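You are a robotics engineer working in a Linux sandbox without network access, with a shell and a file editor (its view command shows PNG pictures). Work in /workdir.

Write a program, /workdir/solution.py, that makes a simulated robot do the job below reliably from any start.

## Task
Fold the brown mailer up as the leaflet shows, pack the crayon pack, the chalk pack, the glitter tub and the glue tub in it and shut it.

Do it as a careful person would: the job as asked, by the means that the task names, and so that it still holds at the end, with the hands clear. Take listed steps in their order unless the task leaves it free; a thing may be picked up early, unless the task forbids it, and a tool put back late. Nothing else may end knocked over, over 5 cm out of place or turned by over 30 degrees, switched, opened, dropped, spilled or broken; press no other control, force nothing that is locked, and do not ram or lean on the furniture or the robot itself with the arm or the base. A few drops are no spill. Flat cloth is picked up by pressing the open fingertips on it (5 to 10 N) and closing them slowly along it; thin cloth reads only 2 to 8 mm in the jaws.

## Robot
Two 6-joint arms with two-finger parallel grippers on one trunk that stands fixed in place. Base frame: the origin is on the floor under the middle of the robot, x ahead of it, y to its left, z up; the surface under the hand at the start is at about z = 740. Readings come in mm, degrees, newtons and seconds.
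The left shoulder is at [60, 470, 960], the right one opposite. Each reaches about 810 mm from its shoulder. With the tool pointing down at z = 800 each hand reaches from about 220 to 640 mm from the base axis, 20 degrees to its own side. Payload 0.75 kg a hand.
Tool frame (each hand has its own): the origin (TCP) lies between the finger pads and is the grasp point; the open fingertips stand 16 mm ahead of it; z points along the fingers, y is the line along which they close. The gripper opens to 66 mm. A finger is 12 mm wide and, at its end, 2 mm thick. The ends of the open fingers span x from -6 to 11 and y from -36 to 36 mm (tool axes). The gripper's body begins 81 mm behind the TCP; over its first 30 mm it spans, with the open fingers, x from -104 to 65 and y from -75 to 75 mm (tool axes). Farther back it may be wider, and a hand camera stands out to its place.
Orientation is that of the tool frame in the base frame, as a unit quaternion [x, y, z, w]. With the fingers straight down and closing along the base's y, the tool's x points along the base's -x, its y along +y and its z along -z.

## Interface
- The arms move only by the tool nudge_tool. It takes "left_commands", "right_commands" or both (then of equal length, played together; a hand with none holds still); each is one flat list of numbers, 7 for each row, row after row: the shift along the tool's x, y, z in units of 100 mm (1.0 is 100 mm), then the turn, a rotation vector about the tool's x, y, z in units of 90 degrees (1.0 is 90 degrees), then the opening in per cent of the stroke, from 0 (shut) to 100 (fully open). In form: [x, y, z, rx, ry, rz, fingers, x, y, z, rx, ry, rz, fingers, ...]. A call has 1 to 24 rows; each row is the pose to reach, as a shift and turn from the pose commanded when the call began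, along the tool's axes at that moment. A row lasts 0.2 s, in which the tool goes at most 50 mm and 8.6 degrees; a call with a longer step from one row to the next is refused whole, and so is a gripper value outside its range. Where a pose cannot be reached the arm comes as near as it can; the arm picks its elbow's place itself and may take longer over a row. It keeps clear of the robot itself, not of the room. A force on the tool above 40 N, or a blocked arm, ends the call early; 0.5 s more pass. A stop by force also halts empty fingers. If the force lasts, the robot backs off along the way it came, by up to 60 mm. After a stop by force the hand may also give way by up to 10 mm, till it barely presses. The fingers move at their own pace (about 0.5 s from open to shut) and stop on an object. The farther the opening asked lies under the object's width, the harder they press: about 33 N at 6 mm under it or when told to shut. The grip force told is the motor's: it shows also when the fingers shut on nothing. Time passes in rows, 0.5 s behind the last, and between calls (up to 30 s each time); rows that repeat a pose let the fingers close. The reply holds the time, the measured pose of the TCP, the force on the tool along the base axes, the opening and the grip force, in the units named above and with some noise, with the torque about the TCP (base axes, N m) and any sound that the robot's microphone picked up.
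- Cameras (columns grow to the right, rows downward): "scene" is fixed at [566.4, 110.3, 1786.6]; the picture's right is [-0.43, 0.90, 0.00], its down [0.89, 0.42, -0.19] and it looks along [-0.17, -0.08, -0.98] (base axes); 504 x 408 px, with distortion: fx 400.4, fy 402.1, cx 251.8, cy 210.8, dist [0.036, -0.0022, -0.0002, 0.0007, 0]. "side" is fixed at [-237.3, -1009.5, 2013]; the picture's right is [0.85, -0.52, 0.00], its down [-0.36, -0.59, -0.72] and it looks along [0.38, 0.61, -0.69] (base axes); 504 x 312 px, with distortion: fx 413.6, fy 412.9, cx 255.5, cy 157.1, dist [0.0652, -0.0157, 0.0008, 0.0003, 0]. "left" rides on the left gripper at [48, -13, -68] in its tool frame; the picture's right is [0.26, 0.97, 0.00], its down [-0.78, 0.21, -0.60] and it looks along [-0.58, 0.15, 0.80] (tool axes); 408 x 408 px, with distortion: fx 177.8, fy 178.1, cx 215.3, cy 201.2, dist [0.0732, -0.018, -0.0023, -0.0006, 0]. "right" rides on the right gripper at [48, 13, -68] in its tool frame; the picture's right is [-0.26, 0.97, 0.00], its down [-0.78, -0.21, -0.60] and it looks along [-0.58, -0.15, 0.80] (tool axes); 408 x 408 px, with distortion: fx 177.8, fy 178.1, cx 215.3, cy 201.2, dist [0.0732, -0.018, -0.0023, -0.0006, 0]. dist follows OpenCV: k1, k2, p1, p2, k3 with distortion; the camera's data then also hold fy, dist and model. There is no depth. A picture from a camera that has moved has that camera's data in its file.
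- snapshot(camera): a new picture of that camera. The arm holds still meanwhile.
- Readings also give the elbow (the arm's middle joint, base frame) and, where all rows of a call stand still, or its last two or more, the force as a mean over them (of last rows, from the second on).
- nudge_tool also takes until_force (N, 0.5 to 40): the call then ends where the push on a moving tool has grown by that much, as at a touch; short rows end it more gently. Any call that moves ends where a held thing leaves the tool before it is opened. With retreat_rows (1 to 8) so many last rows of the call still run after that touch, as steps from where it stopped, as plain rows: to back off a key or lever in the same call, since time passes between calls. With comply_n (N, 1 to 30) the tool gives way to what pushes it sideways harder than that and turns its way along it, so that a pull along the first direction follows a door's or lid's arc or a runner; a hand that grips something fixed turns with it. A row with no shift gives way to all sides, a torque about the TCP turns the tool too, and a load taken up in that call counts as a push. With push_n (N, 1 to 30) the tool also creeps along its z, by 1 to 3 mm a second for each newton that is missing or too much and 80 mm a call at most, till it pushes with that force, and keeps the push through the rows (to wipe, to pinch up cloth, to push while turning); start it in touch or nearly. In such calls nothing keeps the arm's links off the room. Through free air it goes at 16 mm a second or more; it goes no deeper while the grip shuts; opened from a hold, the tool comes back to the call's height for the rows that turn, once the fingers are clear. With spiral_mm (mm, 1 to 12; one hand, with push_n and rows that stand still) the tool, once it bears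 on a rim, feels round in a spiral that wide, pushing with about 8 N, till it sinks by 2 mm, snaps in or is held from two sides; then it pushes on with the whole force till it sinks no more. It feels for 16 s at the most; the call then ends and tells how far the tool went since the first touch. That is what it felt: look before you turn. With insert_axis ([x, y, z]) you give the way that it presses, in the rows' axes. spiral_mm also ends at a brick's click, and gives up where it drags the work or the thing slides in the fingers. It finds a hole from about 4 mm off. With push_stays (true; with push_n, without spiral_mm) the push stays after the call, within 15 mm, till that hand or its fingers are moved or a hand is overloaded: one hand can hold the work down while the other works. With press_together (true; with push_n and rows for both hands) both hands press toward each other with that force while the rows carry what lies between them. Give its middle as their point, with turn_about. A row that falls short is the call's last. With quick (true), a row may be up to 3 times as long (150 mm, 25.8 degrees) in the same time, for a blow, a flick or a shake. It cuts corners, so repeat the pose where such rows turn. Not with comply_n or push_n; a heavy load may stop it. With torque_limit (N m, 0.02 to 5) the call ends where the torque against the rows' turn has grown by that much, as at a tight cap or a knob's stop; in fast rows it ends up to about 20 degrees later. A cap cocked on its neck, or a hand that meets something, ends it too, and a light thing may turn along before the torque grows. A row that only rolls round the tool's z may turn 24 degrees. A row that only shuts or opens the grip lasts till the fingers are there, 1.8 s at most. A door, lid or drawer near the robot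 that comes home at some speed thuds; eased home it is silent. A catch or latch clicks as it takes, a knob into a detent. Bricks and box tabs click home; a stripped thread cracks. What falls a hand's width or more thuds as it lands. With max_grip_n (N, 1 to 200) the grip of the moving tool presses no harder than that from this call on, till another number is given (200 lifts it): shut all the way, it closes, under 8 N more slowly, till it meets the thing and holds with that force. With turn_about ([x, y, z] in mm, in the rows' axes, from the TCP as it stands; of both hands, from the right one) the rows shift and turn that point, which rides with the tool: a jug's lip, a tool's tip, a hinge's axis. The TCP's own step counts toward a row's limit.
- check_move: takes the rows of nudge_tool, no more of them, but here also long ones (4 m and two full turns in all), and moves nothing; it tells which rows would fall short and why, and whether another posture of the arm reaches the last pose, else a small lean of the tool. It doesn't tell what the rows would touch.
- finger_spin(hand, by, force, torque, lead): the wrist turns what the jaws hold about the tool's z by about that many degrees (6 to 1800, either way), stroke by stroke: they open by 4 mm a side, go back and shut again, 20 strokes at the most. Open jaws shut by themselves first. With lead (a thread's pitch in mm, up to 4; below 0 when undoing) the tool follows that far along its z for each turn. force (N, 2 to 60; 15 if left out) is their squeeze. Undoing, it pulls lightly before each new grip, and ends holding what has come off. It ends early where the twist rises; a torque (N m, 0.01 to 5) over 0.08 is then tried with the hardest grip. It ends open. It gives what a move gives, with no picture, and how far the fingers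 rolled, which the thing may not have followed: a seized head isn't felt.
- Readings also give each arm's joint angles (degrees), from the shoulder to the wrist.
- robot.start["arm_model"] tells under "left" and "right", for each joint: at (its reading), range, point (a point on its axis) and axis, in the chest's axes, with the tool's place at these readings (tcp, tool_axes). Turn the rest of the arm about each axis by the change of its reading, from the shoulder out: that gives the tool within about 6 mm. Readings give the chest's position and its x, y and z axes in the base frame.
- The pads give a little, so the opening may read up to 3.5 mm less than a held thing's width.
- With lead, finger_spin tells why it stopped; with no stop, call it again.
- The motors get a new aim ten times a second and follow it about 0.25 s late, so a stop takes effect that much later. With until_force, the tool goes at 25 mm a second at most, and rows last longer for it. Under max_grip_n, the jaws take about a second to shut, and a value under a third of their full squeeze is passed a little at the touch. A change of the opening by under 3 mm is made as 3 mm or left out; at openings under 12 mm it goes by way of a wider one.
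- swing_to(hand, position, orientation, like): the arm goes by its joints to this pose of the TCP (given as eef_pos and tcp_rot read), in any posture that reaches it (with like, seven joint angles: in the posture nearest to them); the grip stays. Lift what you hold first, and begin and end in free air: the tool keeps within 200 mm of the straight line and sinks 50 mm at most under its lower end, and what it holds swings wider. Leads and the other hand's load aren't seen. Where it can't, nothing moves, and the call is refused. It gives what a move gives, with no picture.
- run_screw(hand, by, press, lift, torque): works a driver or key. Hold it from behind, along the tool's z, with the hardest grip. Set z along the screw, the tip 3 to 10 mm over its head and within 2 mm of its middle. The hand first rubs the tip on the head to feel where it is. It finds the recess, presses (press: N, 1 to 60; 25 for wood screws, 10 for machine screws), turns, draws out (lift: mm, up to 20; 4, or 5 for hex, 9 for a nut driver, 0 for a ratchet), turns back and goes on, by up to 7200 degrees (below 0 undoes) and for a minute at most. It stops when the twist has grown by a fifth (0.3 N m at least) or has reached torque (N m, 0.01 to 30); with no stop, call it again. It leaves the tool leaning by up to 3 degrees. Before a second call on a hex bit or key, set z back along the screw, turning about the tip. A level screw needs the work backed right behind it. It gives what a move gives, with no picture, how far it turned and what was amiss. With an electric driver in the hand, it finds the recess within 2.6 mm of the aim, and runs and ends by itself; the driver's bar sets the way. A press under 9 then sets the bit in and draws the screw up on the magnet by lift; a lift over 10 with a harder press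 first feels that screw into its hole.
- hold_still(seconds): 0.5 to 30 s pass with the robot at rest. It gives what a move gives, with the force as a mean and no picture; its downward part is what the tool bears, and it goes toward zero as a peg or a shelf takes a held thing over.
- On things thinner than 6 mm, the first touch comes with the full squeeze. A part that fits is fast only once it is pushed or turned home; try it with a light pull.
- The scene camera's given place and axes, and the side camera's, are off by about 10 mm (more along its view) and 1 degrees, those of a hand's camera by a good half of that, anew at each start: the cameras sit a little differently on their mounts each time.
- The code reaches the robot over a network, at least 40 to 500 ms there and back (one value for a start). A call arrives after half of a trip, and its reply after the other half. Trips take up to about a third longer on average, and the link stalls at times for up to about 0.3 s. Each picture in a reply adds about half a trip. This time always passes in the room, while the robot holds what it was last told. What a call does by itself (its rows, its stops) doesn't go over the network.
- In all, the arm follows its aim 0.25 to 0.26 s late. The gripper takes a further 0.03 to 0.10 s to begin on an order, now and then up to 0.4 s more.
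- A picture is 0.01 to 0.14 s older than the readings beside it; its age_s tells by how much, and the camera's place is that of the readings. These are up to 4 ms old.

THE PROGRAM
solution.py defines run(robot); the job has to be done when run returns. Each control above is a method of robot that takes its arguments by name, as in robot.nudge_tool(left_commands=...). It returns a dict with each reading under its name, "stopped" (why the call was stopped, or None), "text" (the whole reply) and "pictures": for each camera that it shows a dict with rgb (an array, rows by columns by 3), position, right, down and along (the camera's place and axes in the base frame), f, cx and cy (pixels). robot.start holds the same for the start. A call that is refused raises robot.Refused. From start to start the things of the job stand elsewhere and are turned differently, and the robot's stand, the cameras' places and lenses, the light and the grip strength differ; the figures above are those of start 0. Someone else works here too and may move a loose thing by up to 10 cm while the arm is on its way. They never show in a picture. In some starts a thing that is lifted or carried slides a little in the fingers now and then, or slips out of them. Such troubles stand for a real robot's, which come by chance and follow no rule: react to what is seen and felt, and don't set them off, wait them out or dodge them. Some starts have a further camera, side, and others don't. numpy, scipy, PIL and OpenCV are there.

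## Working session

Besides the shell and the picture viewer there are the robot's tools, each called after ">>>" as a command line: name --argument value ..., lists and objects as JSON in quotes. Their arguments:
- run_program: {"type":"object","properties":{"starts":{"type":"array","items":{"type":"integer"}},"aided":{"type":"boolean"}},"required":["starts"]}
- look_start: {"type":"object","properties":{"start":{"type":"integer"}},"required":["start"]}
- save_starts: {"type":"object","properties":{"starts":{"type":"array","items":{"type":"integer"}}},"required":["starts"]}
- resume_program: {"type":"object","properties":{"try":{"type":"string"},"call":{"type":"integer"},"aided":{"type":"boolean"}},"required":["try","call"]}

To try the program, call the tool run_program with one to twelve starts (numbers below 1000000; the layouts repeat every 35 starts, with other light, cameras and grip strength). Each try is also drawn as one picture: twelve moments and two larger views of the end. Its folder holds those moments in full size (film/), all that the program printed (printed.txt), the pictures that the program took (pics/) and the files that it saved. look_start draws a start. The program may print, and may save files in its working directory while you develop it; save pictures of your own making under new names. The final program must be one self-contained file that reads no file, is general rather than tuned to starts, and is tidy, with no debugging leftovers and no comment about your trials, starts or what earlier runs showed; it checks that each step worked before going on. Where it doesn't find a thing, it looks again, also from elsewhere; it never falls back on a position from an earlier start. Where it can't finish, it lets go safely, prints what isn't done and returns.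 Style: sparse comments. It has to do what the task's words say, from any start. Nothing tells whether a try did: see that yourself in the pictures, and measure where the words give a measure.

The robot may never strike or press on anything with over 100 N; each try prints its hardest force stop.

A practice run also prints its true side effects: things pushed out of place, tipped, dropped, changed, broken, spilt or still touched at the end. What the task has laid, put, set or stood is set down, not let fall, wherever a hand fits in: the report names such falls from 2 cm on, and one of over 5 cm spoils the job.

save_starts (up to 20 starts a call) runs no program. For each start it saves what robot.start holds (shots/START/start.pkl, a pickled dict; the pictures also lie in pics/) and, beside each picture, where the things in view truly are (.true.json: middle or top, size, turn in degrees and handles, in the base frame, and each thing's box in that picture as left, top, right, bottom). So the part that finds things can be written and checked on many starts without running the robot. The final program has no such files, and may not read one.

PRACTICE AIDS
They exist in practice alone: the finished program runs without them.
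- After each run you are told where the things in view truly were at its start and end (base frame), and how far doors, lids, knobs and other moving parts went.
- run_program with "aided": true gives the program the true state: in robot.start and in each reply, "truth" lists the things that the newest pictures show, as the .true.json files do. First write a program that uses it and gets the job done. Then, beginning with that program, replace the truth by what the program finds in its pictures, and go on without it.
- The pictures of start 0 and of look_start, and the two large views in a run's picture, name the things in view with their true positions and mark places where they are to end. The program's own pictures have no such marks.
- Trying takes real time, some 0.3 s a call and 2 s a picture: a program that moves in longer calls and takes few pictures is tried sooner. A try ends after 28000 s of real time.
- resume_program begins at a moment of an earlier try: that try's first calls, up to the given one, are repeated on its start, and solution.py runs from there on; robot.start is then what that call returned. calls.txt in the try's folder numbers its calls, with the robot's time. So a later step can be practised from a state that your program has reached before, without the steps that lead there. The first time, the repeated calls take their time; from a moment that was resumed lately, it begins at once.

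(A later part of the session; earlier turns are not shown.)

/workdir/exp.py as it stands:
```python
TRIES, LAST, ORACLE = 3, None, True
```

>>> run_program --starts '[3,8,20,5,12,14,1,17,26,33]' --aided true

```text
start 3: the program ran to its end; ended at 1128 s after 527 calls; force stops 0; side effects: none; picture: runs/094_start3/film.png
truly, at the start (base frame, mm): brown mailer middle [391.0, 211.0, 741.0], turned -72.0 degrees; crayon pack middle [451.0, -253.0, 753.0], turned 128.0 degrees; brown mailer inside top [395.0, 212.0, 743.0], turned -72.0 degrees; chalk pack middle [405.0, -187.0, 753.0], turned 123.0 degrees; glitter tub middle [532.0, -195.0, 756.0], turned 125.0 degrees; glue tub middle [486.0, -130.0, 756.0], turned 125.0 degrees; goods tray middle [462.0, -196.0, 746.0], turned 125.0 degrees; brown mailer front wall middle [303.0, 182.0, 741.0], turned to 0.0 degrees (shut 90.0, open 0.0); brown mailer right front ear middle [344.0, 61.0, 741.0], turned to -0.0 degrees (shut 90.0, open 0.0); brown mailer right outer wall middle [434.0, 83.0, 741.0], turned to 0.0 degrees (shut 90.0, open 0.0); brown mailer left front ear middle [264.0, 303.0, 741.0], turned to -0.0 degrees (shut 90.0, open 0.0); brown mailer right wall top middle [445.0, 50.0, 741.0], turned to 0.0 degrees (shut 90.0, open 0.0); brown mailer back wall middle [479.0, 241.0, 741.0], turned to -0.0 degrees (shut 90.0, open 0.0); brown mailer left outer wall middle [348.0, 339.0, 741.0], turned to 0.0 degrees (shut 90.0, open 0.0); brown mailer right inner wall middle [455.0, 17.0, 741.0], turned to 0.0 degrees (shut 90.0, open 0.0); brown mailer right back ear middle [518.0, 119.0, 741.0], turned to 0.0 degrees (shut 90.0, open 0.0)
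truly, at the end (base frame, mm): brown mailer middle [397.0, 199.0, 741.0], turned -89.0 degrees; crayon pack middle [403.0, 252.0, 752.0], turned -90.0 degrees; brown mailer inside top [401.0, 199.0, 743.0], turned -89.0 degrees; chalk pack middle [401.0, 201.0, 752.0], turned 91.0 degrees; glitter tub middle [422.0, 151.0, 755.0], turned 65.0 degrees; glue tub middle [379.0, 150.0, 755.0], turned 126.0 degrees; brown mailer left wall top middle [396.0, 299.0, 805.0], turned to 90.0 degrees (shut 90.0, open 0.0); brown mailer left front ear middle [362.0, 299.0, 772.0], turned to 89.5 degrees (shut 90.0, open 0.0); brown mailer left outer wall middle [396.0, 302.0, 773.0], turned to 89.6 degrees (shut 90.0, open 0.0); brown mailer left inner wall middle [396.0, 295.0, 773.0], turned to 89.3 degrees (shut 90.0, open 0.0); brown mailer left lid wing middle [397.0, 290.0, 779.0], turned to 92.8 degrees (shut 90.0, open 0.0); brown mailer left back ear middle [430.0, 299.0, 771.0], turned to 89.6 degrees (shut 90.0, open 0.0)
truly, parts that move: brown mailer front wall turns from 90 (shut) to 0 (open) degrees: 0 at the start, 0 to 140 on the way, 89.2 at the end; brown mailer right front ear turns from 90 (shut) to 0 (open) degrees: -0 at the start, -6 to 90.9 on the way, 89.5 at the end; brown mailer right outer wall turns from 90 (shut) to 0 (open) degrees: 0 at the start, -0.2 to 90.4 on the way, 89.6 at the end; brown mailer left front ear turns from 90 (shut) to 0 (open) degrees: -0 at the start, -6 to 172 on the way, 89.5 at the end; brown mailer right wall top turns from 90 (shut) to 0 (open) degrees: 0 at the start, -0.1 to 93.3 on the way, 92.7 at the end; brown mailer back wall turns from 90 (shut) to 0 (open) degrees: -0 at the start, -0.1 to 137.6 on the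 way, 91.2 at the end; brown mailer left outer wall turns from 90 (shut) to 0 (open) degrees: 0 at the start, -0.1 to 90.5 on the way, 89.6 at the end; brown mailer right inner wall turns from 90 (shut) to 0 (open) degrees: 0 at the start, 0 to 111.4 on the way, 86.6 at the end
all done

start 8: the program ran to its end; ended at 1310 s after 610 calls; force stops 1, the hardest at 45 N; side effects: kit box flap is still touched; picture: runs/094_start8/film.png
truly, at the start (base frame, mm): brown mailer middle [274.0, 266.0, 741.0], turned -103.0 degrees; crayon pack middle [361.0, -271.0, 753.0], turned 80.0 degrees; brown mailer inside top [278.0, 265.0, 743.0], turned -103.0 degrees; chalk pack middle [380.0, -193.0, 753.0], turned 75.0 degrees; glitter tub middle [458.0, -294.0, 756.0], turned 77.0 degrees; glue tub middle [477.0, -216.0, 756.0], turned 77.0 degrees; brown mailer right back ear middle [334.0, 121.0, 741.0], turned to 0.0 degrees (shut 90.0, open 0.0); brown mailer right lid wing middle [428.0, 111.0, 741.0], turned to 0.0 degrees (shut 90.0, open 0.0); brown mailer right wall top middle [235.0, 101.0, 741.0], turned to 0.0 degrees (shut 90.0, open 0.0); brown mailer right outer wall middle [243.0, 135.0, 741.0], turned to 0.0 degrees (shut 90.0, open 0.0); brown mailer right inner wall middle [227.0, 67.0, 741.0], turned to 0.0 degrees (shut 90.0, open 0.0); brown mailer back wall middle [365.0, 245.0, 741.0], turned to -0.0 degrees (shut 90.0, open 0.0); brown mailer lid middle [454.0, 224.0, 741.0], turned to -0.0 degrees (shut 90.0, open 0.0); brown mailer right front ear middle [156.0, 163.0, 741.0], turned to -0.0 degrees (shut 90.0, open 0.0); goods tray middle [411.0, -242.0, 746.0], turned 77.0 degrees; brown mailer tuck flap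 middle [539.0, 204.0, 741.0], turned to -0.0 degrees (shut 90.0, open 0.0)
truly, at the end (base frame, mm): brown mailer middle [436.0, 210.0, 741.0], turned -89.0 degrees; crayon pack middle [439.0, 267.0, 752.0], turned -92.0 degrees; brown mailer inside top [440.0, 210.0, 743.0], turned -89.0 degrees; chalk pack middle [438.0, 213.0, 752.0], turned -92.0 degrees; glitter tub middle [463.0, 157.0, 755.0], turned -102.0 degrees; brown mailer tuck flap middle [363.0, 209.0, 818.0], turned to 63.0 degrees (shut 90.0, open 0.0); brown mailer front wall middle [375.0, 209.0, 773.0], turned to 90.7 degrees (shut 90.0, open 0.0); brown mailer lid middle [440.0, 210.0, 821.0], turned to 73.3 degrees (shut 90.0, open 0.0); brown mailer right lid wing middle [434.0, 120.0, 799.0], turned to 93.6 degrees (shut 90.0, open 0.0); brown mailer right wall top middle [439.0, 110.0, 804.0], turned to 91.8 degrees (shut 90.0, open 0.0); brown mailer left lid wing middle [430.0, 301.0, 799.0], turned to 93.9 degrees (shut 90.0, open 0.0); brown mailer left front ear middle [400.0, 310.0, 771.0], turned to 89.6 degrees (shut 90.0, open 0.0); brown mailer left wall top middle [434.0, 310.0, 805.0], turned to 85.3 degrees (shut 90.0, open 0.0); brown mailer right outer wall middle [439.0, 107.0, 773.0], turned to 89.6 degrees (shut 90.0, open 0.0); brown mailer left inner wall middle [434.0, 307.0, 774.0], turned to 94.0 degrees (shut 90.0, open 0.0); brown mailer left outer wall middle [434.0, 314.0, 773.0], turned to 89.6 degrees (shut 90.0, open 0.0)
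truly, parts that move: brown mailer right back ear turns from 90 (shut) to 0 (open) degrees: 0 at the start, -1.2 to 92.1 on the way, 89.5 at the end; brown mailer right lid wing turns from 90 (shut) to 0 (open) degrees: 0 at the start, 0 to 172 on the way, 93.6 at the end; brown mailer right wall top turns from 90 (shut) to 0 (open) degrees: 0 at the start, 0 to 94.7 on the way, 91.8 at the end; brown mailer right outer wall turns from 90 (shut) to 0 (open) degrees: 0 at the start, -0.1 to 90.4 on the way, 89.6 at the end; brown mailer right inner wall turns from 90 (shut) to 0 (open) degrees: 0 at the start, 0 to 105.1 on the way, 84.7 at the end; brown mailer back wall turns from 90 (shut) to 0 (open) degrees: -0 at the start, -0 to 137.6 on the way, 90.5 at the end; brown mailer lid turns from 90 (shut) to 0 (open) degrees: -0 at the start, -29 to 86.8 on the way, 73.3 at the end; brown mailer right front ear turns from 90 (shut) to 0 (open) degrees: -0 at the start, -6 to 92.2 on the way, 89.5 at the end
gave up: shutting the lid

start 20: the program ran to its end; ended at 1176 s after 547 calls; force stops 0; side effects: none; picture: runs/094_start20/film.png
truly, at the start (base frame, mm): brown mailer middle [344.0, 191.0, 741.0], turned -101.0 degrees; crayon pack middle [523.0, -283.0, 753.0], turned 175.0 degrees; brown mailer inside top [348.0, 191.0, 743.0], turned -101.0 degrees; chalk pack middle [444.0, -272.0, 753.0], turned 170.0 degrees; glitter tub middle [536.0, -184.0, 756.0], turned 172.0 degrees; glue tub middle [457.0, -173.0, 756.0], turned 172.0 degrees; goods tray middle [489.0, -236.0, 746.0], turned 172.0 degrees; brown mailer right outer wall middle [319.0, 59.0, 741.0], turned to 0.0 degrees (shut 90.0, open 0.0); brown mailer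 right wall top middle [312.0, 25.0, 741.0], turned to 0.0 degrees (shut 90.0, open 0.0); brown mailer right back ear middle [410.0, 49.0, 741.0], turned to 0.0 degrees (shut 90.0, open 0.0); brown mailer right inner wall middle [306.0, -9.0, 741.0], turned to 0.0 degrees (shut 90.0, open 0.0); brown mailer right front ear middle [230.0, 84.0, 741.0], turned to -0.0 degrees (shut 90.0, open 0.0); brown mailer back wall middle [436.0, 174.0, 741.0], turned to -0.0 degrees (shut 90.0, open 0.0); brown mailer front wall middle [253.0, 209.0, 741.0], turned to 0.0 degrees (shut 90.0, open 0.0); brown mailer right lid wing middle [505.0, 43.0, 741.0], turned to 0.0 degrees (shut 90.0, open 0.0); brown mailer lid middle [526.0, 156.0, 741.0], turned to -0.0 degrees (shut 90.0, open 0.0)
truly, at the end (base frame, mm): brown mailer middle [387.0, 207.0, 741.0], turned -88.0 degrees; crayon pack middle [392.0, 260.0, 752.0], turned -91.0 degrees; brown mailer inside top [391.0, 207.0, 743.0], turned -88.0 degrees; chalk pack middle [389.0, 209.0, 752.0], turned -89.0 degrees; glitter tub middle [415.0, 156.0, 755.0], turned -7.0 degrees; glue tub middle [373.0, 158.0, 755.0], turned 174.0 degrees; brown mailer left wall top middle [385.0, 307.0, 805.0], turned to 89.1 degrees (shut 90.0, open 0.0); brown mailer left front ear middle [350.0, 306.0, 772.0], turned to 89.5 degrees (shut 90.0, open 0.0); brown mailer left outer wall middle [385.0, 310.0, 773.0], turned to 89.6 degrees (shut 90.0, open 0.0); brown mailer left inner wall middle [385.0, 303.0, 774.0], turned to 90.2 degrees (shut 90.0, open 0.0); brown mailer left lid wing middle [385.0, 297.0, 779.0], turned to 93.2 degrees (shut 90.0, open 0.0); brown mailer left back ear middle [418.0, 308.0, 771.0], turned to 89.6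 degrees (shut 90.0, open 0.0)
truly, parts that move: brown mailer right outer wall turns from 90 (shut) to 0 (open) degrees: 0 at the start, -0.1 to 90.4 on the way, 89.6 at the end; brown mailer right wall top turns from 90 (shut) to 0 (open) degrees: 0 at the start, 0 to 92.4 on the way, 92 at the end; brown mailer right back ear turns from 90 (shut) to 0 (open) degrees: 0 at the start, -1.2 to 103.1 on the way, 89.5 at the end; brown mailer right inner wall turns from 90 (shut) to 0 (open) degrees: 0 at the start, 0 to 110.6 on the way, 87.4 at the end; brown mailer right front ear turns from 90 (shut) to 0 (open) degrees: -0 at the start, -5.6 to 90.9 on the way, 89.5 at the end; brown mailer back wall turns from 90 (shut) to 0 (open) degrees: -0 at the start, -0.2 to 137.7 on the way, 91.2 at the end; brown mailer front wall turns from 90 (shut) to 0 (open) degrees: 0 at the start, 0 to 139.6 on the way, 89.2 at the end; brown mailer right lid wing turns from 90 (shut) to 0 (open) degrees: 0 at the start, 0 to 172 on the way, 93 at the end
all done

start 5: the program ran to its end; ended at 1155 s after 550 calls; force stops 0; side effects: none; picture: runs/094_start5/film.png
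truly, at the start (base frame, mm): brown mailer middle [356.0, 182.0, 741.0], turned -81.0 degrees; crayon pack middle [529.0, -164.0, 753.0], turned -90.0 degrees; brown mailer inside top [360.0, 182.0, 743.0], turned -81.0 degrees; chalk pack middle [525.0, -244.0, 753.0], turned -95.0 degrees; glitter tub middle [429.0, -159.0, 756.0], turned -93.0 degrees; glue tub middle [425.0, -239.0, 756.0], turned -93.0 degrees; brown mailer right outer wall middle [377.0, 48.0, 741.0], turned to 0.0 degrees (shut 90.0, open 0.0); brown mailer right front ear middle [285.0, 41.0, 741.0], turned to -0.0 degrees (shut 90.0, open 0.0); brown mailer right wall top middle [383.0, 14.0, 741.0], turned to 0.0 degrees (shut 90.0, open 0.0); brown mailer front wall middle [264.0, 167.0, 741.0], turned to 0.0 degrees (shut 90.0, open 0.0); brown mailer right back ear middle [466.0, 70.0, 741.0], turned to 0.0 degrees (shut 90.0, open 0.0); brown mailer right inner wall middle [388.0, -20.0, 741.0], turned to 0.0 degrees (shut 90.0, open 0.0); brown mailer back wall middle [448.0, 196.0, 741.0], turned to -0.0 degrees (shut 90.0, open 0.0); brown mailer left outer wall middle [335.0, 315.0, 741.0], turned to 0.0 degrees (shut 90.0, open 0.0); brown mailer left front ear middle [245.0, 293.0, 741.0], turned to -0.0 degrees (shut 90.0, open 0.0); brown mailer right lid wing middle [557.0, 97.0, 741.0], turned to 0.0 degrees (shut 90.0, open 0.0)
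truly, at the end (base frame, mm): brown mailer middle [403.0, 205.0, 741.0], turned -89.0 degrees; crayon pack middle [405.0, 258.0, 752.0], turned 89.0 degrees; brown mailer inside top [407.0, 205.0, 743.0], turned -89.0 degrees; chalk pack middle [408.0, 208.0, 752.0], turned 92.0 degrees; glitter tub middle [430.0, 157.0, 755.0], turned 90.0 degrees; glue tub middle [383.0, 154.0, 755.0], turned -91.0 degrees; brown mailer left wall top middle [400.0, 305.0, 805.0], turned to 88.5 degrees (shut 90.0, open 0.0); brown mailer left front ear middle [366.0, 304.0, 772.0], turned to 89.5 degrees (shut 90.0, open 0.0); brown mailer left outer wall middle [400.0, 308.0, 773.0], turned to 89.6 degrees (shut 90.0, open 0.0); brown mailer left inner wall middle [400.0, 301.0, 774.0], turned to 90.8 degrees (shut 90.0, open 0.0); brown mailer left lid wing middle [401.0, 295.0, 779.0], turned to 93.0 degrees (shut 90.0, open 0.0); brown mailer left back ear middle [434.0, 306.0, 771.0], turned to 89.6 degrees (shut 90.0, open 0.0)
truly, parts that move: brown mailer right outer wall turns from 90 (shut) to 0 (open) degrees: 0 at the start, -0.1 to 90.4 on the way, 89.6 at the end; brown mailer right front ear turns from 90 (shut) to 0 (open) degrees: -0 at the start, -5.6 to 102.7 on the way, 89.5 at the end; brown mailer right wall top turns from 90 (shut) to 0 (open) degrees: 0 at the start, -0.1 to 94.8 on the way, 94.6 at the end; brown mailer front wall turns from 90 (shut) to 0 (open) degrees: 0 at the start, 0 to 139.6 on the way, 89.2 at the end; brown mailer right back ear turns from 90 (shut) to 0 (open) degrees: 0 at the start, -1.2 to 90 on the way, 89.5 at the end; brown mailer right inner wall turns from 90 (shut) to 0 (open) degrees: 0 at the start, -0.1 to 107.3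 on the way, 84.7 at the end; brown mailer back wall turns from 90 (shut) to 0 (open) degrees: -0 at the start, -0.2 to 137.5 on the way, 91.2 at the end; brown mailer left outer wall turns from 90 (shut) to 0 (open) degrees: 0 at the start, -0.1 to 90.5 on the way, 89.6 at the end
all done

start 12: the program ran to its end; ended at 1074 s after 478 calls; force stops 0; side effects: none; picture: runs/094_start12/film.png
truly, at the start (base frame, mm): brown mailer middle [314.0, 208.0, 741.0], turned -123.0 degrees; crayon pack middle [384.0, -269.0, 753.0], turned 139.0 degrees; brown mailer inside top [318.0, 206.0, 743.0], turned -123.0 degrees; chalk pack middle [327.0, -213.0, 753.0], turned 134.0 degrees; glitter tub middle [454.0, -197.0, 756.0], turned 136.0 degrees; glue tub middle [397.0, -142.0, 756.0], turned 136.0 degrees; goods tray middle [385.0, -211.0, 746.0], turned 136.0 degrees; brown mailer right outer wall middle [240.0, 95.0, 741.0], turned to 0.0 degrees (shut 90.0, open 0.0); brown mailer right back ear middle [321.0, 51.0, 741.0], turned to 0.0 degrees (shut 90.0, open 0.0); brown mailer right wall top middle [221.0, 66.0, 741.0], turned to 0.0 degrees (shut 90.0, open 0.0); brown mailer right inner wall middle [202.0, 37.0, 741.0], turned to 0.0 degrees (shut 90.0, open 0.0); brown mailer back wall middle [392.0, 157.0, 741.0], turned to -0.0 degrees (shut 90.0, open 0.0); brown mailer right front ear middle [168.0, 152.0, 741.0], turned to -0.0 degrees (shut 90.0, open 0.0); brown mailer right lid wing middle [406.0, 10.0, 741.0], turned to 0.0 degrees (shut 90.0, open 0.0); brown mailer front wall middle [237.0, 259.0, 741.0], turned to 0.0 degrees (shut 90.0, open 0.0); brown mailer lid middle [468.0, 106.0, 741.0], turned to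 -0.0 degrees (shut 90.0, open 0.0)
truly, at the end (base frame, mm): brown mailer middle [393.0, 197.0, 741.0], turned -89.0 degrees; crayon pack middle [395.0, 241.0, 752.0], turned -89.0 degrees; brown mailer inside top [397.0, 197.0, 743.0], turned -89.0 degrees; chalk pack middle [327.0, -213.0, 753.0], turned 134.0 degrees; glitter tub middle [454.0, -197.0, 756.0], turned 136.0 degrees; glue tub middle [397.0, -141.0, 756.0], turned 136.0 degrees; brown mailer left lid wing middle [456.0, 288.0, 870.0], turned to 94.0 degrees (shut 90.0, open 0.0); brown mailer left wall top middle [391.0, 297.0, 805.0], turned to 88.7 degrees (shut 90.0, open 0.0); brown mailer left outer wall middle [391.0, 300.0, 773.0], turned to 89.6 degrees (shut 90.0, open 0.0); brown mailer left front ear middle [357.0, 296.0, 772.0], turned to 89.5 degrees (shut 90.0, open 0.0); brown mailer left inner wall middle [391.0, 293.0, 774.0], turned to 90.6 degrees (shut 90.0, open 0.0); brown mailer left back ear middle [425.0, 297.0, 772.0], turned to 89.5 degrees (shut 90.0, open 0.0); brown mailer tuck flap middle [483.0, 198.0, 935.0], turned to 66.7 degrees (shut 90.0, open 0.0); brown mailer lid middle [479.0, 198.0, 860.0], turned to -23.1 degrees (shut 90.0, open 0.0); brown mailer front wall middle [331.0, 195.0, 773.0], turned to 89.7 degrees (shut 90.0, open 0.0); brown mailer back wall middle [455.0, 198.0, 773.0], turned to 89.7 degrees (shut 90.0, open 0.0)
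truly, parts that move: brown mailer right outer wall turns from 90 (shut) to 0 (open) degrees: 0 at the start, -0.1 to 90.4 on the way, 89.6 at the end; brown mailer right back ear turns from 90 (shut) to 0 (open) degrees: 0 at the start, -1.2 to 90.7 on the way, 89.5 at the end; brown mailer right wall top turns from 90 (shut) to 0 (open) degrees: 0 at the start, -0.1 to 94.8 on the way, 94.2 at the end; brown mailer right inner wall turns from 90 (shut) to 0 (open) degrees: 0 at the start, 0 to 110.1 on the way, 85.1 at the end; brown mailer back wall turns from 90 (shut) to 0 (open) degrees: -0 at the start, -0.2 to 137.4 on the way, 89.7 at the end; brown mailer right front ear turns from 90 (shut) to 0 (open) degrees: -0 at the start, -5.6 to 90 on the way, 89.5 at the end; brown mailer right lid wing turns from 90 (shut) to 0 (open) degrees: 0 at the start, 0 to 172 on the way, 93.6 at the end; brown mailer front wall turns from 90 (shut) to 0 (open) degrees: 0 at the start, 0 to 139.6 on the way, 89.7 at the end
gave up: packing the chalk pack

start 14: the program ran to its end; ended at 1461 s after 652 calls; force stops 1, the hardest at 40 N; side effects: none; picture: runs/094_start14/film.png
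truly, at the start (base frame, mm): brown mailer middle [325.0, 285.0, 741.0], turned -119.0 degrees; crayon pack middle [460.0, -45.0, 753.0], turned -99.0 degrees; brown mailer inside top [328.0, 283.0, 743.0], turned -119.0 degrees; chalk pack middle [443.0, -123.0, 753.0], turned -104.0 degrees; glitter tub middle [362.0, -24.0, 756.0], turned -102.0 degrees; glue tub middle [346.0, -102.0, 756.0], turned -102.0 degrees; goods tray middle [411.0, -75.0, 746.0], turned -102.0 degrees; brown mailer left back ear middle [467.0, 351.0, 741.0], turned to 0.0 degrees (shut 90.0, open 0.0); brown mailer back wall middle [406.0, 239.0, 741.0], turned to -0.0 degrees (shut 90.0, open 0.0); brown mailer left outer wall middle [391.0, 402.0, 741.0], turned to 0.0 degrees (shut 90.0, open 0.0); brown mailer left wall top middle [408.0, 433.0, 741.0], turned to 0.0 degrees (shut 90.0, open 0.0); brown mailer right lid wing middle [431.0, 93.0, 741.0], turned to 0.0 degrees (shut 90.0, open 0.0); brown mailer right back ear middle [343.0, 129.0, 741.0], turned to 0.0 degrees (shut 90.0, open 0.0); brown mailer left lid wing middle [543.0, 295.0, 741.0], turned to 0.0 degrees (shut 90.0, open 0.0); brown mailer left inner wall middle [424.0, 463.0, 741.0], turned to 0.0 degrees (shut 90.0, open 0.0); brown mailer lid middle [486.0, 195.0, 741.0], turned to -0.0 degrees (shut 90.0, open 0.0)
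truly, at the end (base frame, mm): brown mailer middle [399.0, 198.0, 741.0], turned -86.0 degrees; crayon pack middle [402.0, 251.0, 752.0], turned -88.0 degrees; brown mailer inside top [403.0, 198.0, 743.0], turned -86.0 degrees; chalk pack middle [390.0, 202.0, 752.0], turned -84.0 degrees; glitter tub middle [427.0, 148.0, 755.0], turned -125.0 degrees; glue tub middle [385.0, 146.0, 755.0], turned -35.0 degrees; brown mailer left wall top middle [393.0, 298.0, 805.0], turned to 89.5 degrees (shut 90.0, open 0.0); brown mailer left front ear middle [359.0, 295.0, 772.0], turned to 89.5 degrees (shut 90.0, open 0.0); brown mailer left outer wall middle [393.0, 301.0, 773.0], turned to 89.6 degrees (shut 90.0, open 0.0); brown mailer left inner wall middle [393.0, 294.0, 774.0], turned to 89.8 degrees (shut 90.0, open 0.0); brown mailer left lid wing middle [394.0, 288.0, 779.0], turned to 92.3 degrees (shut 90.0, open 0.0); brown mailer left back ear middle [426.0, 300.0, 771.0], turned to 89.6 degrees (shut 90.0, open 0.0)
truly, parts that move: brown mailer left back ear turns from 90 (shut) to 0 (open) degrees: 0 at the start, -1.2 to 172 on the way, 89.6 at the end; brown mailer back wall turns from 90 (shut) to 0 (open) degrees: -0 at the start, -0.2 to 137.5 on the way, 91.1 at the end; brown mailer left outer wall turns from 90 (shut) to 0 (open) degrees: 0 at the start, -0.1 to 90.4 on the way, 89.6 at the end; brown mailer left wall top turns from 90 (shut) to 0 (open) degrees: 0 at the start, -0.3 to 98.1 on the way, 89.5 at the end; brown mailer right lid wing turns from 90 (shut) to 0 (open) degrees: 0 at the start, 0 to 172 on the way, 93.4 at the end; brown mailer right back ear turns from 90 (shut) to 0 (open) degrees: 0 at the start, -1.2 to 90 on the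 way, 89.5 at the end; brown mailer left lid wing turns from 90 (shut) to 0 (open) degrees: 0 at the start, -0.5 to 172 on the way, 92.3 at the end; brown mailer left inner wall turns from 90 (shut) to 0 (open) degrees: 0 at the start, 0 to 108.1 on the way, 89.8 at the end
all done

start 1: the program ran to its end; ended at 1193 s after 549 calls; force stops 1, the hardest at 40 N; side effects: kit tray was pushed out of place; picture: runs/094_start1/film.png
truly, at the start (base frame, mm): brown mailer middle [294.0, 220.0, 741.0], turned -62.0 degrees; crayon pack middle [373.0, -223.0, 753.0], turned 73.0 degrees; brown mailer inside top [297.0, 222.0, 743.0], turned -62.0 degrees; chalk pack middle [401.0, -148.0, 753.0], turned 68.0 degrees; glitter tub middle [467.0, -257.0, 756.0], turned 70.0 degrees; glue tub middle [494.0, -182.0, 756.0], turned 70.0 degrees; brown mailer right outer wall middle [357.0, 101.0, 741.0], turned to 0.0 degrees (shut 90.0, open 0.0); brown mailer right wall top middle [373.0, 70.0, 741.0], turned to 0.0 degrees (shut 90.0, open 0.0); brown mailer right front ear middle [272.0, 65.0, 741.0], turned to -0.0 degrees (shut 90.0, open 0.0); brown mailer right inner wall middle [389.0, 40.0, 741.0], turned to 0.0 degrees (shut 90.0, open 0.0); brown mailer right back ear middle [435.0, 151.0, 741.0], turned to 0.0 degrees (shut 90.0, open 0.0); brown mailer front wall middle [212.0, 177.0, 741.0], turned to 0.0 degrees (shut 90.0, open 0.0); brown mailer back wall middle [376.0, 264.0, 741.0], turned to -0.0 degrees (shut 90.0, open 0.0); brown mailer right lid wing middle [512.0, 205.0, 741.0], turned to 0.0 degrees (shut 90.0, open 0.0); brown mailer lid middle [457.0, 307.0, 741.0], turned to -0.0 degrees (shut 90.0, open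 0.0); goods tray middle [426.0, -200.0, 746.0], turned 70.0 degrees
truly, at the end (base frame, mm): brown mailer middle [388.0, 206.0, 741.0], turned -89.0 degrees; crayon pack middle [455.0, -113.0, 753.0], turned 71.0 degrees; brown mailer inside top [392.0, 206.0, 743.0], turned -89.0 degrees; chalk pack middle [458.0, -66.0, 753.0], turned 70.0 degrees; glitter tub middle [505.0, -204.0, 756.0], turned 67.0 degrees; glue tub middle [536.0, -130.0, 756.0], turned 67.0 degrees; brown mailer left lid wing middle [456.0, 298.0, 869.0], turned to 92.9 degrees (shut 90.0, open 0.0); brown mailer left wall top middle [386.0, 306.0, 805.0], turned to 85.3 degrees (shut 90.0, open 0.0); brown mailer left outer wall middle [386.0, 310.0, 773.0], turned to 89.6 degrees (shut 90.0, open 0.0); brown mailer left inner wall middle [386.0, 302.0, 774.0], turned to 94.1 degrees (shut 90.0, open 0.0); brown mailer left back ear middle [421.0, 307.0, 772.0], turned to 89.5 degrees (shut 90.0, open 0.0); brown mailer tuck flap middle [488.0, 208.0, 932.0], turned to 66.5 degrees (shut 90.0, open 0.0); brown mailer lid middle [478.0, 208.0, 858.0], turned to -26.8 degrees (shut 90.0, open 0.0); brown mailer front wall middle [326.0, 205.0, 773.0], turned to 89.0 degrees (shut 90.0, open 0.0); brown mailer back wall middle [450.0, 207.0, 773.0], turned to 89.1 degrees (shut 90.0, open 0.0); brown mailer right lid wing middle [460.0, 117.0, 869.0], turned to 94.5 degrees (shut 90.0, open 0.0)
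truly, parts that move: brown mailer right outer wall turns from 90 (shut) to 0 (open) degrees: 0 at the start, -0.1 to 90.4 on the way, 89.6 at the end; brown mailer right wall top turns from 90 (shut) to 0 (open) degrees: 0 at the start, 0 to 94.5 on the way, 93.4 at the end; brown mailer right front ear turns from 90 (shut) to 0 (open) degrees: -0 at the start, -5.7 to 90 on the way, 89.5 at the end; brown mailer right inner wall turns from 90 (shut) to 0 (open) degrees: 0 at the start, 0 to 108.2 on the way, 85.9 at the end; brown mailer right back ear turns from 90 (shut) to 0 (open) degrees: 0 at the start, -1.2 to 90 on the way, 89.5 at the end; brown mailer front wall turns from 90 (shut) to 0 (open) degrees: 0 at the start, 0 to 139.7 on the way, 89 at the end; brown mailer back wall turns from 90 (shut) to 0 (open) degrees: -0 at the start, -0 to 137.7 on the way, 89.1 at the end; brown mailer right lid wing turns from 90 (shut) to 0 (open) degrees: 0 at the start, 0 to 172 on the way, 94.5 at the end
gave up: packing the crayon pack

start 17: the program ran to its end; ended at 1471 s after 643 calls; force stops 0; side effects: none; picture: runs/094_start17/film.png
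truly, at the start (base frame, mm): brown mailer middle [316.0, 326.0, 741.0], turned -83.0 degrees; crayon pack middle [401.0, -5.0, 753.0], turned -14.0 degrees; brown mailer inside top [320.0, 326.0, 743.0], turned -83.0 degrees; chalk pack middle [478.0, -29.0, 753.0], turned -19.0 degrees; glitter tub middle [372.0, -101.0, 756.0], turned -17.0 degrees; glue tub middle [448.0, -124.0, 756.0], turned -17.0 degrees; brown mailer back wall middle [409.0, 337.0, 741.0], turned to -0.0 degrees (shut 90.0, open 0.0); brown mailer lid middle [499.0, 348.0, 741.0], turned to -0.0 degrees (shut 90.0, open 0.0); brown mailer left back ear middle [392.0, 463.0, 741.0], turned to 0.0 degrees (shut 90.0, open 0.0); brown mailer left lid wing middle [487.0, 462.0, 741.0], turned to 0.0 degrees (shut 90.0, open 0.0); brown mailer right back ear middle [422.0, 210.0, 741.0], turned to 0.0 degrees (shut 90.0, open 0.0); brown mailer left outer wall middle [300.0, 460.0, 741.0], turned to 0.0 degrees (shut 90.0, open 0.0); brown mailer right lid wing middle [514.0, 233.0, 741.0], turned to 0.0 degrees (shut 90.0, open 0.0); goods tray middle [427.0, -57.0, 746.0], turned -17.0 degrees; brown mailer tuck flap middle [587.0, 358.0, 741.0], turned to -0.0 degrees (shut 90.0, open 0.0); brown mailer left wall top middle [296.0, 495.0, 741.0], turned to 0.0 degrees (shut 90.0, open 0.0)
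truly, at the end (base frame, mm): brown mailer middle [400.0, 206.0, 741.0], turned -89.0 degrees; crayon pack middle [397.0, 258.0, 752.0], turned -91.0 degrees; brown mailer inside top [404.0, 206.0, 743.0], turned -89.0 degrees; chalk pack middle [402.0, 209.0, 752.0], turned -88.0 degrees; glitter tub middle [426.0, 158.0, 755.0], turned 11.0 degrees; glue tub middle [382.0, 158.0, 755.0], turned -18.0 degrees; brown mailer left wall top middle [398.0, 306.0, 805.0], turned to 89.5 degrees (shut 90.0, open 0.0); brown mailer left front ear middle [363.0, 305.0, 772.0], turned to 89.5 degrees (shut 90.0, open 0.0); brown mailer left outer wall middle [398.0, 309.0, 773.0], turned to 89.6 degrees (shut 90.0, open 0.0); brown mailer left inner wall middle [398.0, 302.0, 774.0], turned to 89.8 degrees (shut 90.0, open 0.0); brown mailer left lid wing middle [398.0, 296.0, 779.0], turned to 94.1 degrees (shut 90.0, open 0.0); brown mailer left back ear middle [431.0, 307.0, 771.0], turned to 89.6 degrees (shut 90.0, open 0.0)
truly, parts that move: brown mailer back wall turns from 90 (shut) to 0 (open) degrees: -0 at the start, -0.2 to 137.6 on the way, 91.2 at the end; brown mailer lid turns from 90 (shut) to 0 (open) degrees: -0 at the start, -31.8 to 91 on the way, 91 at the end; brown mailer left back ear turns from 90 (shut) to 0 (open) degrees: 0 at the start, -1.2 to 172 on the way, 89.6 at the end; brown mailer left lid wing turns from 90 (shut) to 0 (open) degrees: 0 at the start, -0.7 to 172 on the way, 94.1 at the end; brown mailer right back ear turns from 90 (shut) to 0 (open) degrees: 0 at the start, -1.2 to 94.4 on the way, 89.5 at the end; brown mailer left outer wall turns from 90 (shut) to 0 (open) degrees: 0 at the start, -0.1 to 90.5 on the way, 89.6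 at the end; brown mailer right lid wing turns from 90 (shut) to 0 (open) degrees: 0 at the start, 0 to 172 on the way, 93.1 at the end; brown mailer tuck flap turns from 90 (shut) to 0 (open) degrees: -0 at the start, -17 to 134.6 on the way, 88.7 at the end
all done

start 26: the program ran to its end; ended at 1312 s after 524 calls; force stops 0; side effects: none; picture: runs/094_start26/film.png
truly, at the start (base frame, mm): brown mailer middle [401.0, 285.0, 741.0], turned -60.0 degrees; crayon pack middle [300.0, -57.0, 753.0], turned 15.0 degrees; brown mailer inside top [404.0, 287.0, 743.0], turned -60.0 degrees; chalk pack middle [378.0, -41.0, 753.0], turned 10.0 degrees; glitter tub middle [320.0, -155.0, 756.0], turned 12.0 degrees; glue tub middle [398.0, -139.0, 756.0], turned 12.0 degrees; goods tray middle [348.0, -91.0, 746.0], turned 12.0 degrees; brown mailer front wall middle [321.0, 238.0, 741.0], turned to 0.0 degrees (shut 90.0, open 0.0); brown mailer right front ear middle [386.0, 128.0, 741.0], turned to -0.0 degrees (shut 90.0, open 0.0); brown mailer left front ear middle [257.0, 348.0, 741.0], turned to -0.0 degrees (shut 90.0, open 0.0); brown mailer left outer wall middle [333.0, 401.0, 741.0], turned to 0.0 degrees (shut 90.0, open 0.0); brown mailer right outer wall middle [469.0, 168.0, 741.0], turned to 0.0 degrees (shut 90.0, open 0.0); brown mailer back wall middle [481.0, 332.0, 741.0], turned to -0.0 degrees (shut 90.0, open 0.0); brown mailer right inner wall middle [504.0, 109.0, 741.0], turned to 0.0 degrees (shut 90.0, open 0.0); brown mailer left wall top middle [315.0, 431.0, 741.0], turned to 0.0 degrees (shut 90.0, open 0.0); brown mailer right wall top middle [487.0, 138.0, 741.0], turned to 0.0 degrees (shut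 90.0, open 0.0)
truly, at the end (base frame, mm): brown mailer middle [391.0, 201.0, 741.0], turned -89.0 degrees; crayon pack middle [394.0, 252.0, 752.0], turned -89.0 degrees; brown mailer inside top [395.0, 201.0, 743.0], turned -89.0 degrees; chalk pack middle [402.0, 203.0, 752.0], turned -89.0 degrees; glitter tub middle [417.0, 152.0, 755.0], turned -46.0 degrees; glue tub middle [375.0, 152.0, 755.0], turned 14.0 degrees; brown mailer left wall top middle [389.0, 301.0, 805.0], turned to 88.8 degrees (shut 90.0, open 0.0); brown mailer left front ear middle [354.0, 300.0, 772.0], turned to 89.5 degrees (shut 90.0, open 0.0); brown mailer left outer wall middle [389.0, 304.0, 773.0], turned to 89.6 degrees (shut 90.0, open 0.0); brown mailer left inner wall middle [389.0, 297.0, 774.0], turned to 90.6 degrees (shut 90.0, open 0.0); brown mailer left lid wing middle [389.0, 291.0, 779.0], turned to 94.1 degrees (shut 90.0, open 0.0); brown mailer left back ear middle [422.0, 302.0, 771.0], turned to 89.6 degrees (shut 90.0, open 0.0)
truly, parts that move: brown mailer front wall turns from 90 (shut) to 0 (open) degrees: 0 at the start, 0 to 139.9 on the way, 89.2 at the end; brown mailer right front ear turns from 90 (shut) to 0 (open) degrees: -0 at the start, -5.8 to 91.9 on the way, 89.5 at the end; brown mailer left front ear turns from 90 (shut) to 0 (open) degrees: -0 at the start, -5.8 to 172 on the way, 89.5 at the end; brown mailer left outer wall turns from 90 (shut) to 0 (open) degrees: 0 at the start, -0.1 to 90.5 on the way, 89.6 at the end; brown mailer right outer wall turns from 90 (shut) to 0 (open) degrees: 0 at the start, -0.1 to 90.4 on the way, 89.6 at the end; brown mailer back wall turns from 90 (shut) to 0 (open) degrees: -0 at the start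, -0.1 to 137.5 on the way, 91.2 at the end; brown mailer right inner wall turns from 90 (shut) to 0 (open) degrees: 0 at the start, 0 to 111.2 on the way, 87.1 at the end; brown mailer left wall top turns from 90 (shut) to 0 (open) degrees: 0 at the start, 0 to 98.5 on the way, 88.8 at the end
all done

start 33: the program ran to its end; ended at 1496 s after 708 calls; force stops 1, the hardest at 40 N; side effects: kit box lid is still touched; kit box flap is still touched; picture: runs/094_start33/film.png
truly, at the start (base frame, mm): brown mailer middle [349.0, 378.0, 741.0], turned -96.0 degrees; crayon pack middle [412.0, -12.0, 753.0], turned 10.0 degrees; brown mailer inside top [353.0, 378.0, 743.0], turned -96.0 degrees; chalk pack middle [491.0, -2.0, 753.0], turned 5.0 degrees; glitter tub middle [424.0, -111.0, 756.0], turned 7.0 degrees; glue tub middle [504.0, -101.0, 756.0], turned 7.0 degrees; goods tray middle [457.0, -48.0, 746.0], turned 7.0 degrees; brown mailer right inner wall middle [326.0, 175.0, 741.0], turned to 0.0 degrees (shut 90.0, open 0.0); brown mailer front wall middle [257.0, 389.0, 741.0], turned to 0.0 degrees (shut 90.0, open 0.0); brown mailer right outer wall middle [334.0, 244.0, 741.0], turned to 0.0 degrees (shut 90.0, open 0.0); brown mailer back wall middle [441.0, 368.0, 741.0], turned to -0.0 degrees (shut 90.0, open 0.0); brown mailer right front ear middle [244.0, 262.0, 741.0], turned to -0.0 degrees (shut 90.0, open 0.0); brown mailer right back ear middle [426.0, 242.0, 741.0], turned to 0.0 degrees (shut 90.0, open 0.0); brown mailer right wall top middle [330.0, 210.0, 741.0], turned to 0.0 degrees (shut 90.0, open 0.0); brown mailer left outer wall middle [364.0, 513.0, 741.0], turned to 0.0 degrees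 (shut 90.0, open 0.0); brown mailer left front ear middle [272.0, 515.0, 741.0], turned to -0.0 degrees (shut 90.0, open 0.0)
truly, at the end (base frame, mm): brown mailer middle [451.0, 202.0, 741.0], turned -95.0 degrees; crayon pack middle [442.0, 261.0, 752.0], turned 86.0 degrees; brown mailer inside top [455.0, 202.0, 743.0], turned -95.0 degrees; chalk pack middle [454.0, 207.0, 752.0], turned -95.0 degrees; glitter tub middle [469.0, 151.0, 755.0], turned -176.0 degrees; glue tub middle [422.0, 155.0, 755.0], turned -27.0 degrees; brown mailer tuck flap middle [371.0, 209.0, 790.0], turned to 43.7 degrees (shut 90.0, open 0.0); brown mailer front wall middle [390.0, 207.0, 773.0], turned to 91.2 degrees (shut 90.0, open 0.0); brown mailer lid middle [451.0, 202.0, 806.0], turned to 86.9 degrees (shut 90.0, open 0.0); brown mailer left front ear middle [426.0, 305.0, 771.0], turned to 89.6 degrees (shut 90.0, open 0.0); brown mailer right front ear middle [409.0, 105.0, 771.0], turned to 89.6 degrees (shut 90.0, open 0.0); brown mailer left lid wing middle [457.0, 293.0, 783.0], turned to 92.9 degrees (shut 90.0, open 0.0); brown mailer left wall top middle [459.0, 302.0, 805.0], turned to 88.4 degrees (shut 90.0, open 0.0); brown mailer right lid wing middle [442.0, 112.0, 783.0], turned to 93.4 degrees (shut 90.0, open 0.0); brown mailer left inner wall middle [459.0, 298.0, 774.0], turned to 91.0 degrees (shut 90.0, open 0.0); brown mailer right wall top middle [442.0, 102.0, 805.0], turned to 88.2 degrees (shut 90.0, open 0.0)
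truly, parts that move: brown mailer right inner wall turns from 90 (shut) to 0 (open) degrees: 0 at the start, 0 to 110.2 on the way, 91 at the end; brown mailer front wall turns from 90 (shut) to 0 (open) degrees: 0 at the start, 0 to 140.1 on the way, 91.2 at the end; brown mailer right outer wall turns from 90 (shut) to 0 (open) degrees: 0 at the start, -0.1 to 90.4 on the way, 89.6 at the end; brown mailer back wall turns from 90 (shut) to 0 (open) degrees: -0 at the start, -0.2 to 137.3 on the way, 91.2 at the end; brown mailer right front ear turns from 90 (shut) to 0 (open) degrees: -0 at the start, -6.1 to 92.6 on the way, 89.6 at the end; brown mailer right back ear turns from 90 (shut) to 0 (open) degrees: 0 at the start, -1.2 to 100.9 on the way, 89.5 at the end; brown mailer right wall top turns from 90 (shut) to 0 (open) degrees: 0 at the start, -0.1 to 89.6 on the way, 88.2 at the end; brown mailer left outer wall turns from 90 (shut) to 0 (open) degrees: 0 at the start, -0.1 to 90.5 on the way, 89.6 at the end
gave up: shutting the lid
```

```bash
cd /workdir
for s in 3 8 20 5 12 14 1 17 26 33; do echo "== $s  real $(grep CKPT runs/094_start$s/log.txt | tail -1 | sed 's/.*real //')"; grep -E "FAILED|ORACLE|STOP" runs/094_start$s/log.txt | grep -v "held thing left" | cut -c1-170; done
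```

```text
== 3  real 1572
== 8  real 1830
ORACLE {'rfe': '70/87'} 7
ORACLE {'rfe': '87/68'} 1
FAILED 264 pressing home the right wall : the left hand finds no free way ['whole', 'press_side', 'begin', 'go']
ORACLE {'l': '23/6'} 9
ORACLE {'rlw': '75/60'} 8
  STOP 573 stopped in row 21 (left hand): the force on the tool passed its limit at 45 N (the readings are from after the
FAILED 574 shutting the lid : the left hand was stopped ['shut', 'logged_move', 'move']
ORACLE {'tf': '90/63'} 32
FAILED 598 shutting the lid : the lid sprang open ['shut', 'need']
FAILED 608 shutting the lid : the mailer has moved ['shut', 'bring', 'take_front', 'begin']
== 20  real 1665
ORACLE {'rfe': '70/87'} 6
ORACLE {'rfe': '87/67'} 6
== 5  real 1651
== 12  real 1582
ORACLE {'lwt': '41/22'} 7
FAILED 387 the left wing : the left hand was stopped ['whole', 'fold_wing', 'swivel', 'logged_move', 'move']
FAILED 456 packing the chalk pack : the chalk pack cannot be brought into the left hand's reach ['pack', 'plan_relay']
FAILED 466 packing the chalk pack : the chalk pack cannot be brought into the left hand's reach ['pack', 'plan_relay']
FAILED 476 packing the chalk pack : the chalk pack cannot be brought into the left hand's reach ['pack', 'plan_relay']
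== 14  real 2063
ORACLE {'l': '25/5'} 4
ORACLE {'bw': '45/63', 'l': '34/7'} 5
  STOP 327 stopped in row 2 (left hand): the force on the tool passed its limit at 40 N (the readings are from after the 
FAILED 328 leaning the lid back : the left hand was stopped ['whole', 'bring', 'take_front', 'begin', 'go', 'logged_move', 'move']
FAILED 494 packing the crayon pack : the mailer has moved ['pack', 'transfer', 'need']
FAILED 520 packing the crayon pack : the mailer has moved ['pack', 'transfer', 'need']
== 1  real 1379
  STOP 131 stopped in row 8 (left hand): the force on the tool passed its limit at 40 N (the readings are from after the 
FAILED 132 the back wall : the left hand was stopped ['fold_back', 'prise', 'logged_move', 'move']
FAILED 414 packing the crayon pack : the right hand was stopped ['pack', 'transfer', 'pick', 'let_go', 'logged_move', 'move']
FAILED 479 packing the crayon pack : the crayon pack did not get into the mailer ['pack', 'need']
FAILED 547 packing the crayon pack : the crayon pack did not get into the mailer ['pack', 'need']
== 17  real 2204
FAILED 288 the right wing : the left hand finds no free way ['whole', 'fold_wing', 'swivel', 'begin', 'go']
ORACLE {'tf': '10/81'} 7
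ORACLE {'tf': '84/66'} 4
FAILED 349 leaning the lid back : the mailer has moved ['whole', 'saddle', 'bear_on', 'begin']
FAILED 372 leaning the lid back : the mailer has moved ['whole', 'saddle', 'bear_on', 'begin']
== 26  real 1944
== 33  real 2024
FAILED 295 pressing home the right wall : the left hand finds no free way ['whole', 'press_side', 'begin', 'go']
FAILED 531 packing the chalk pack : the mailer has moved ['pack', 'transfer', 'need']
ORACLE {'tf': '90/71'} 3
FAILED 673 shutting the lid : the lid sprang open ['shut', 'need']
ORACLE {'tf': '90/63'} 22
FAILED 694 shutting the lid : the lid sprang open ['shut', 'need']
  STOP 705 stopped in row 5 (left hand): the force on the tool passed its limit at 40 N (the readings are from after the 
FAILED 706 shutting the lid : the left hand was stopped ['shut', 'bring', 'take_front', 'logged_move', 'move']
```

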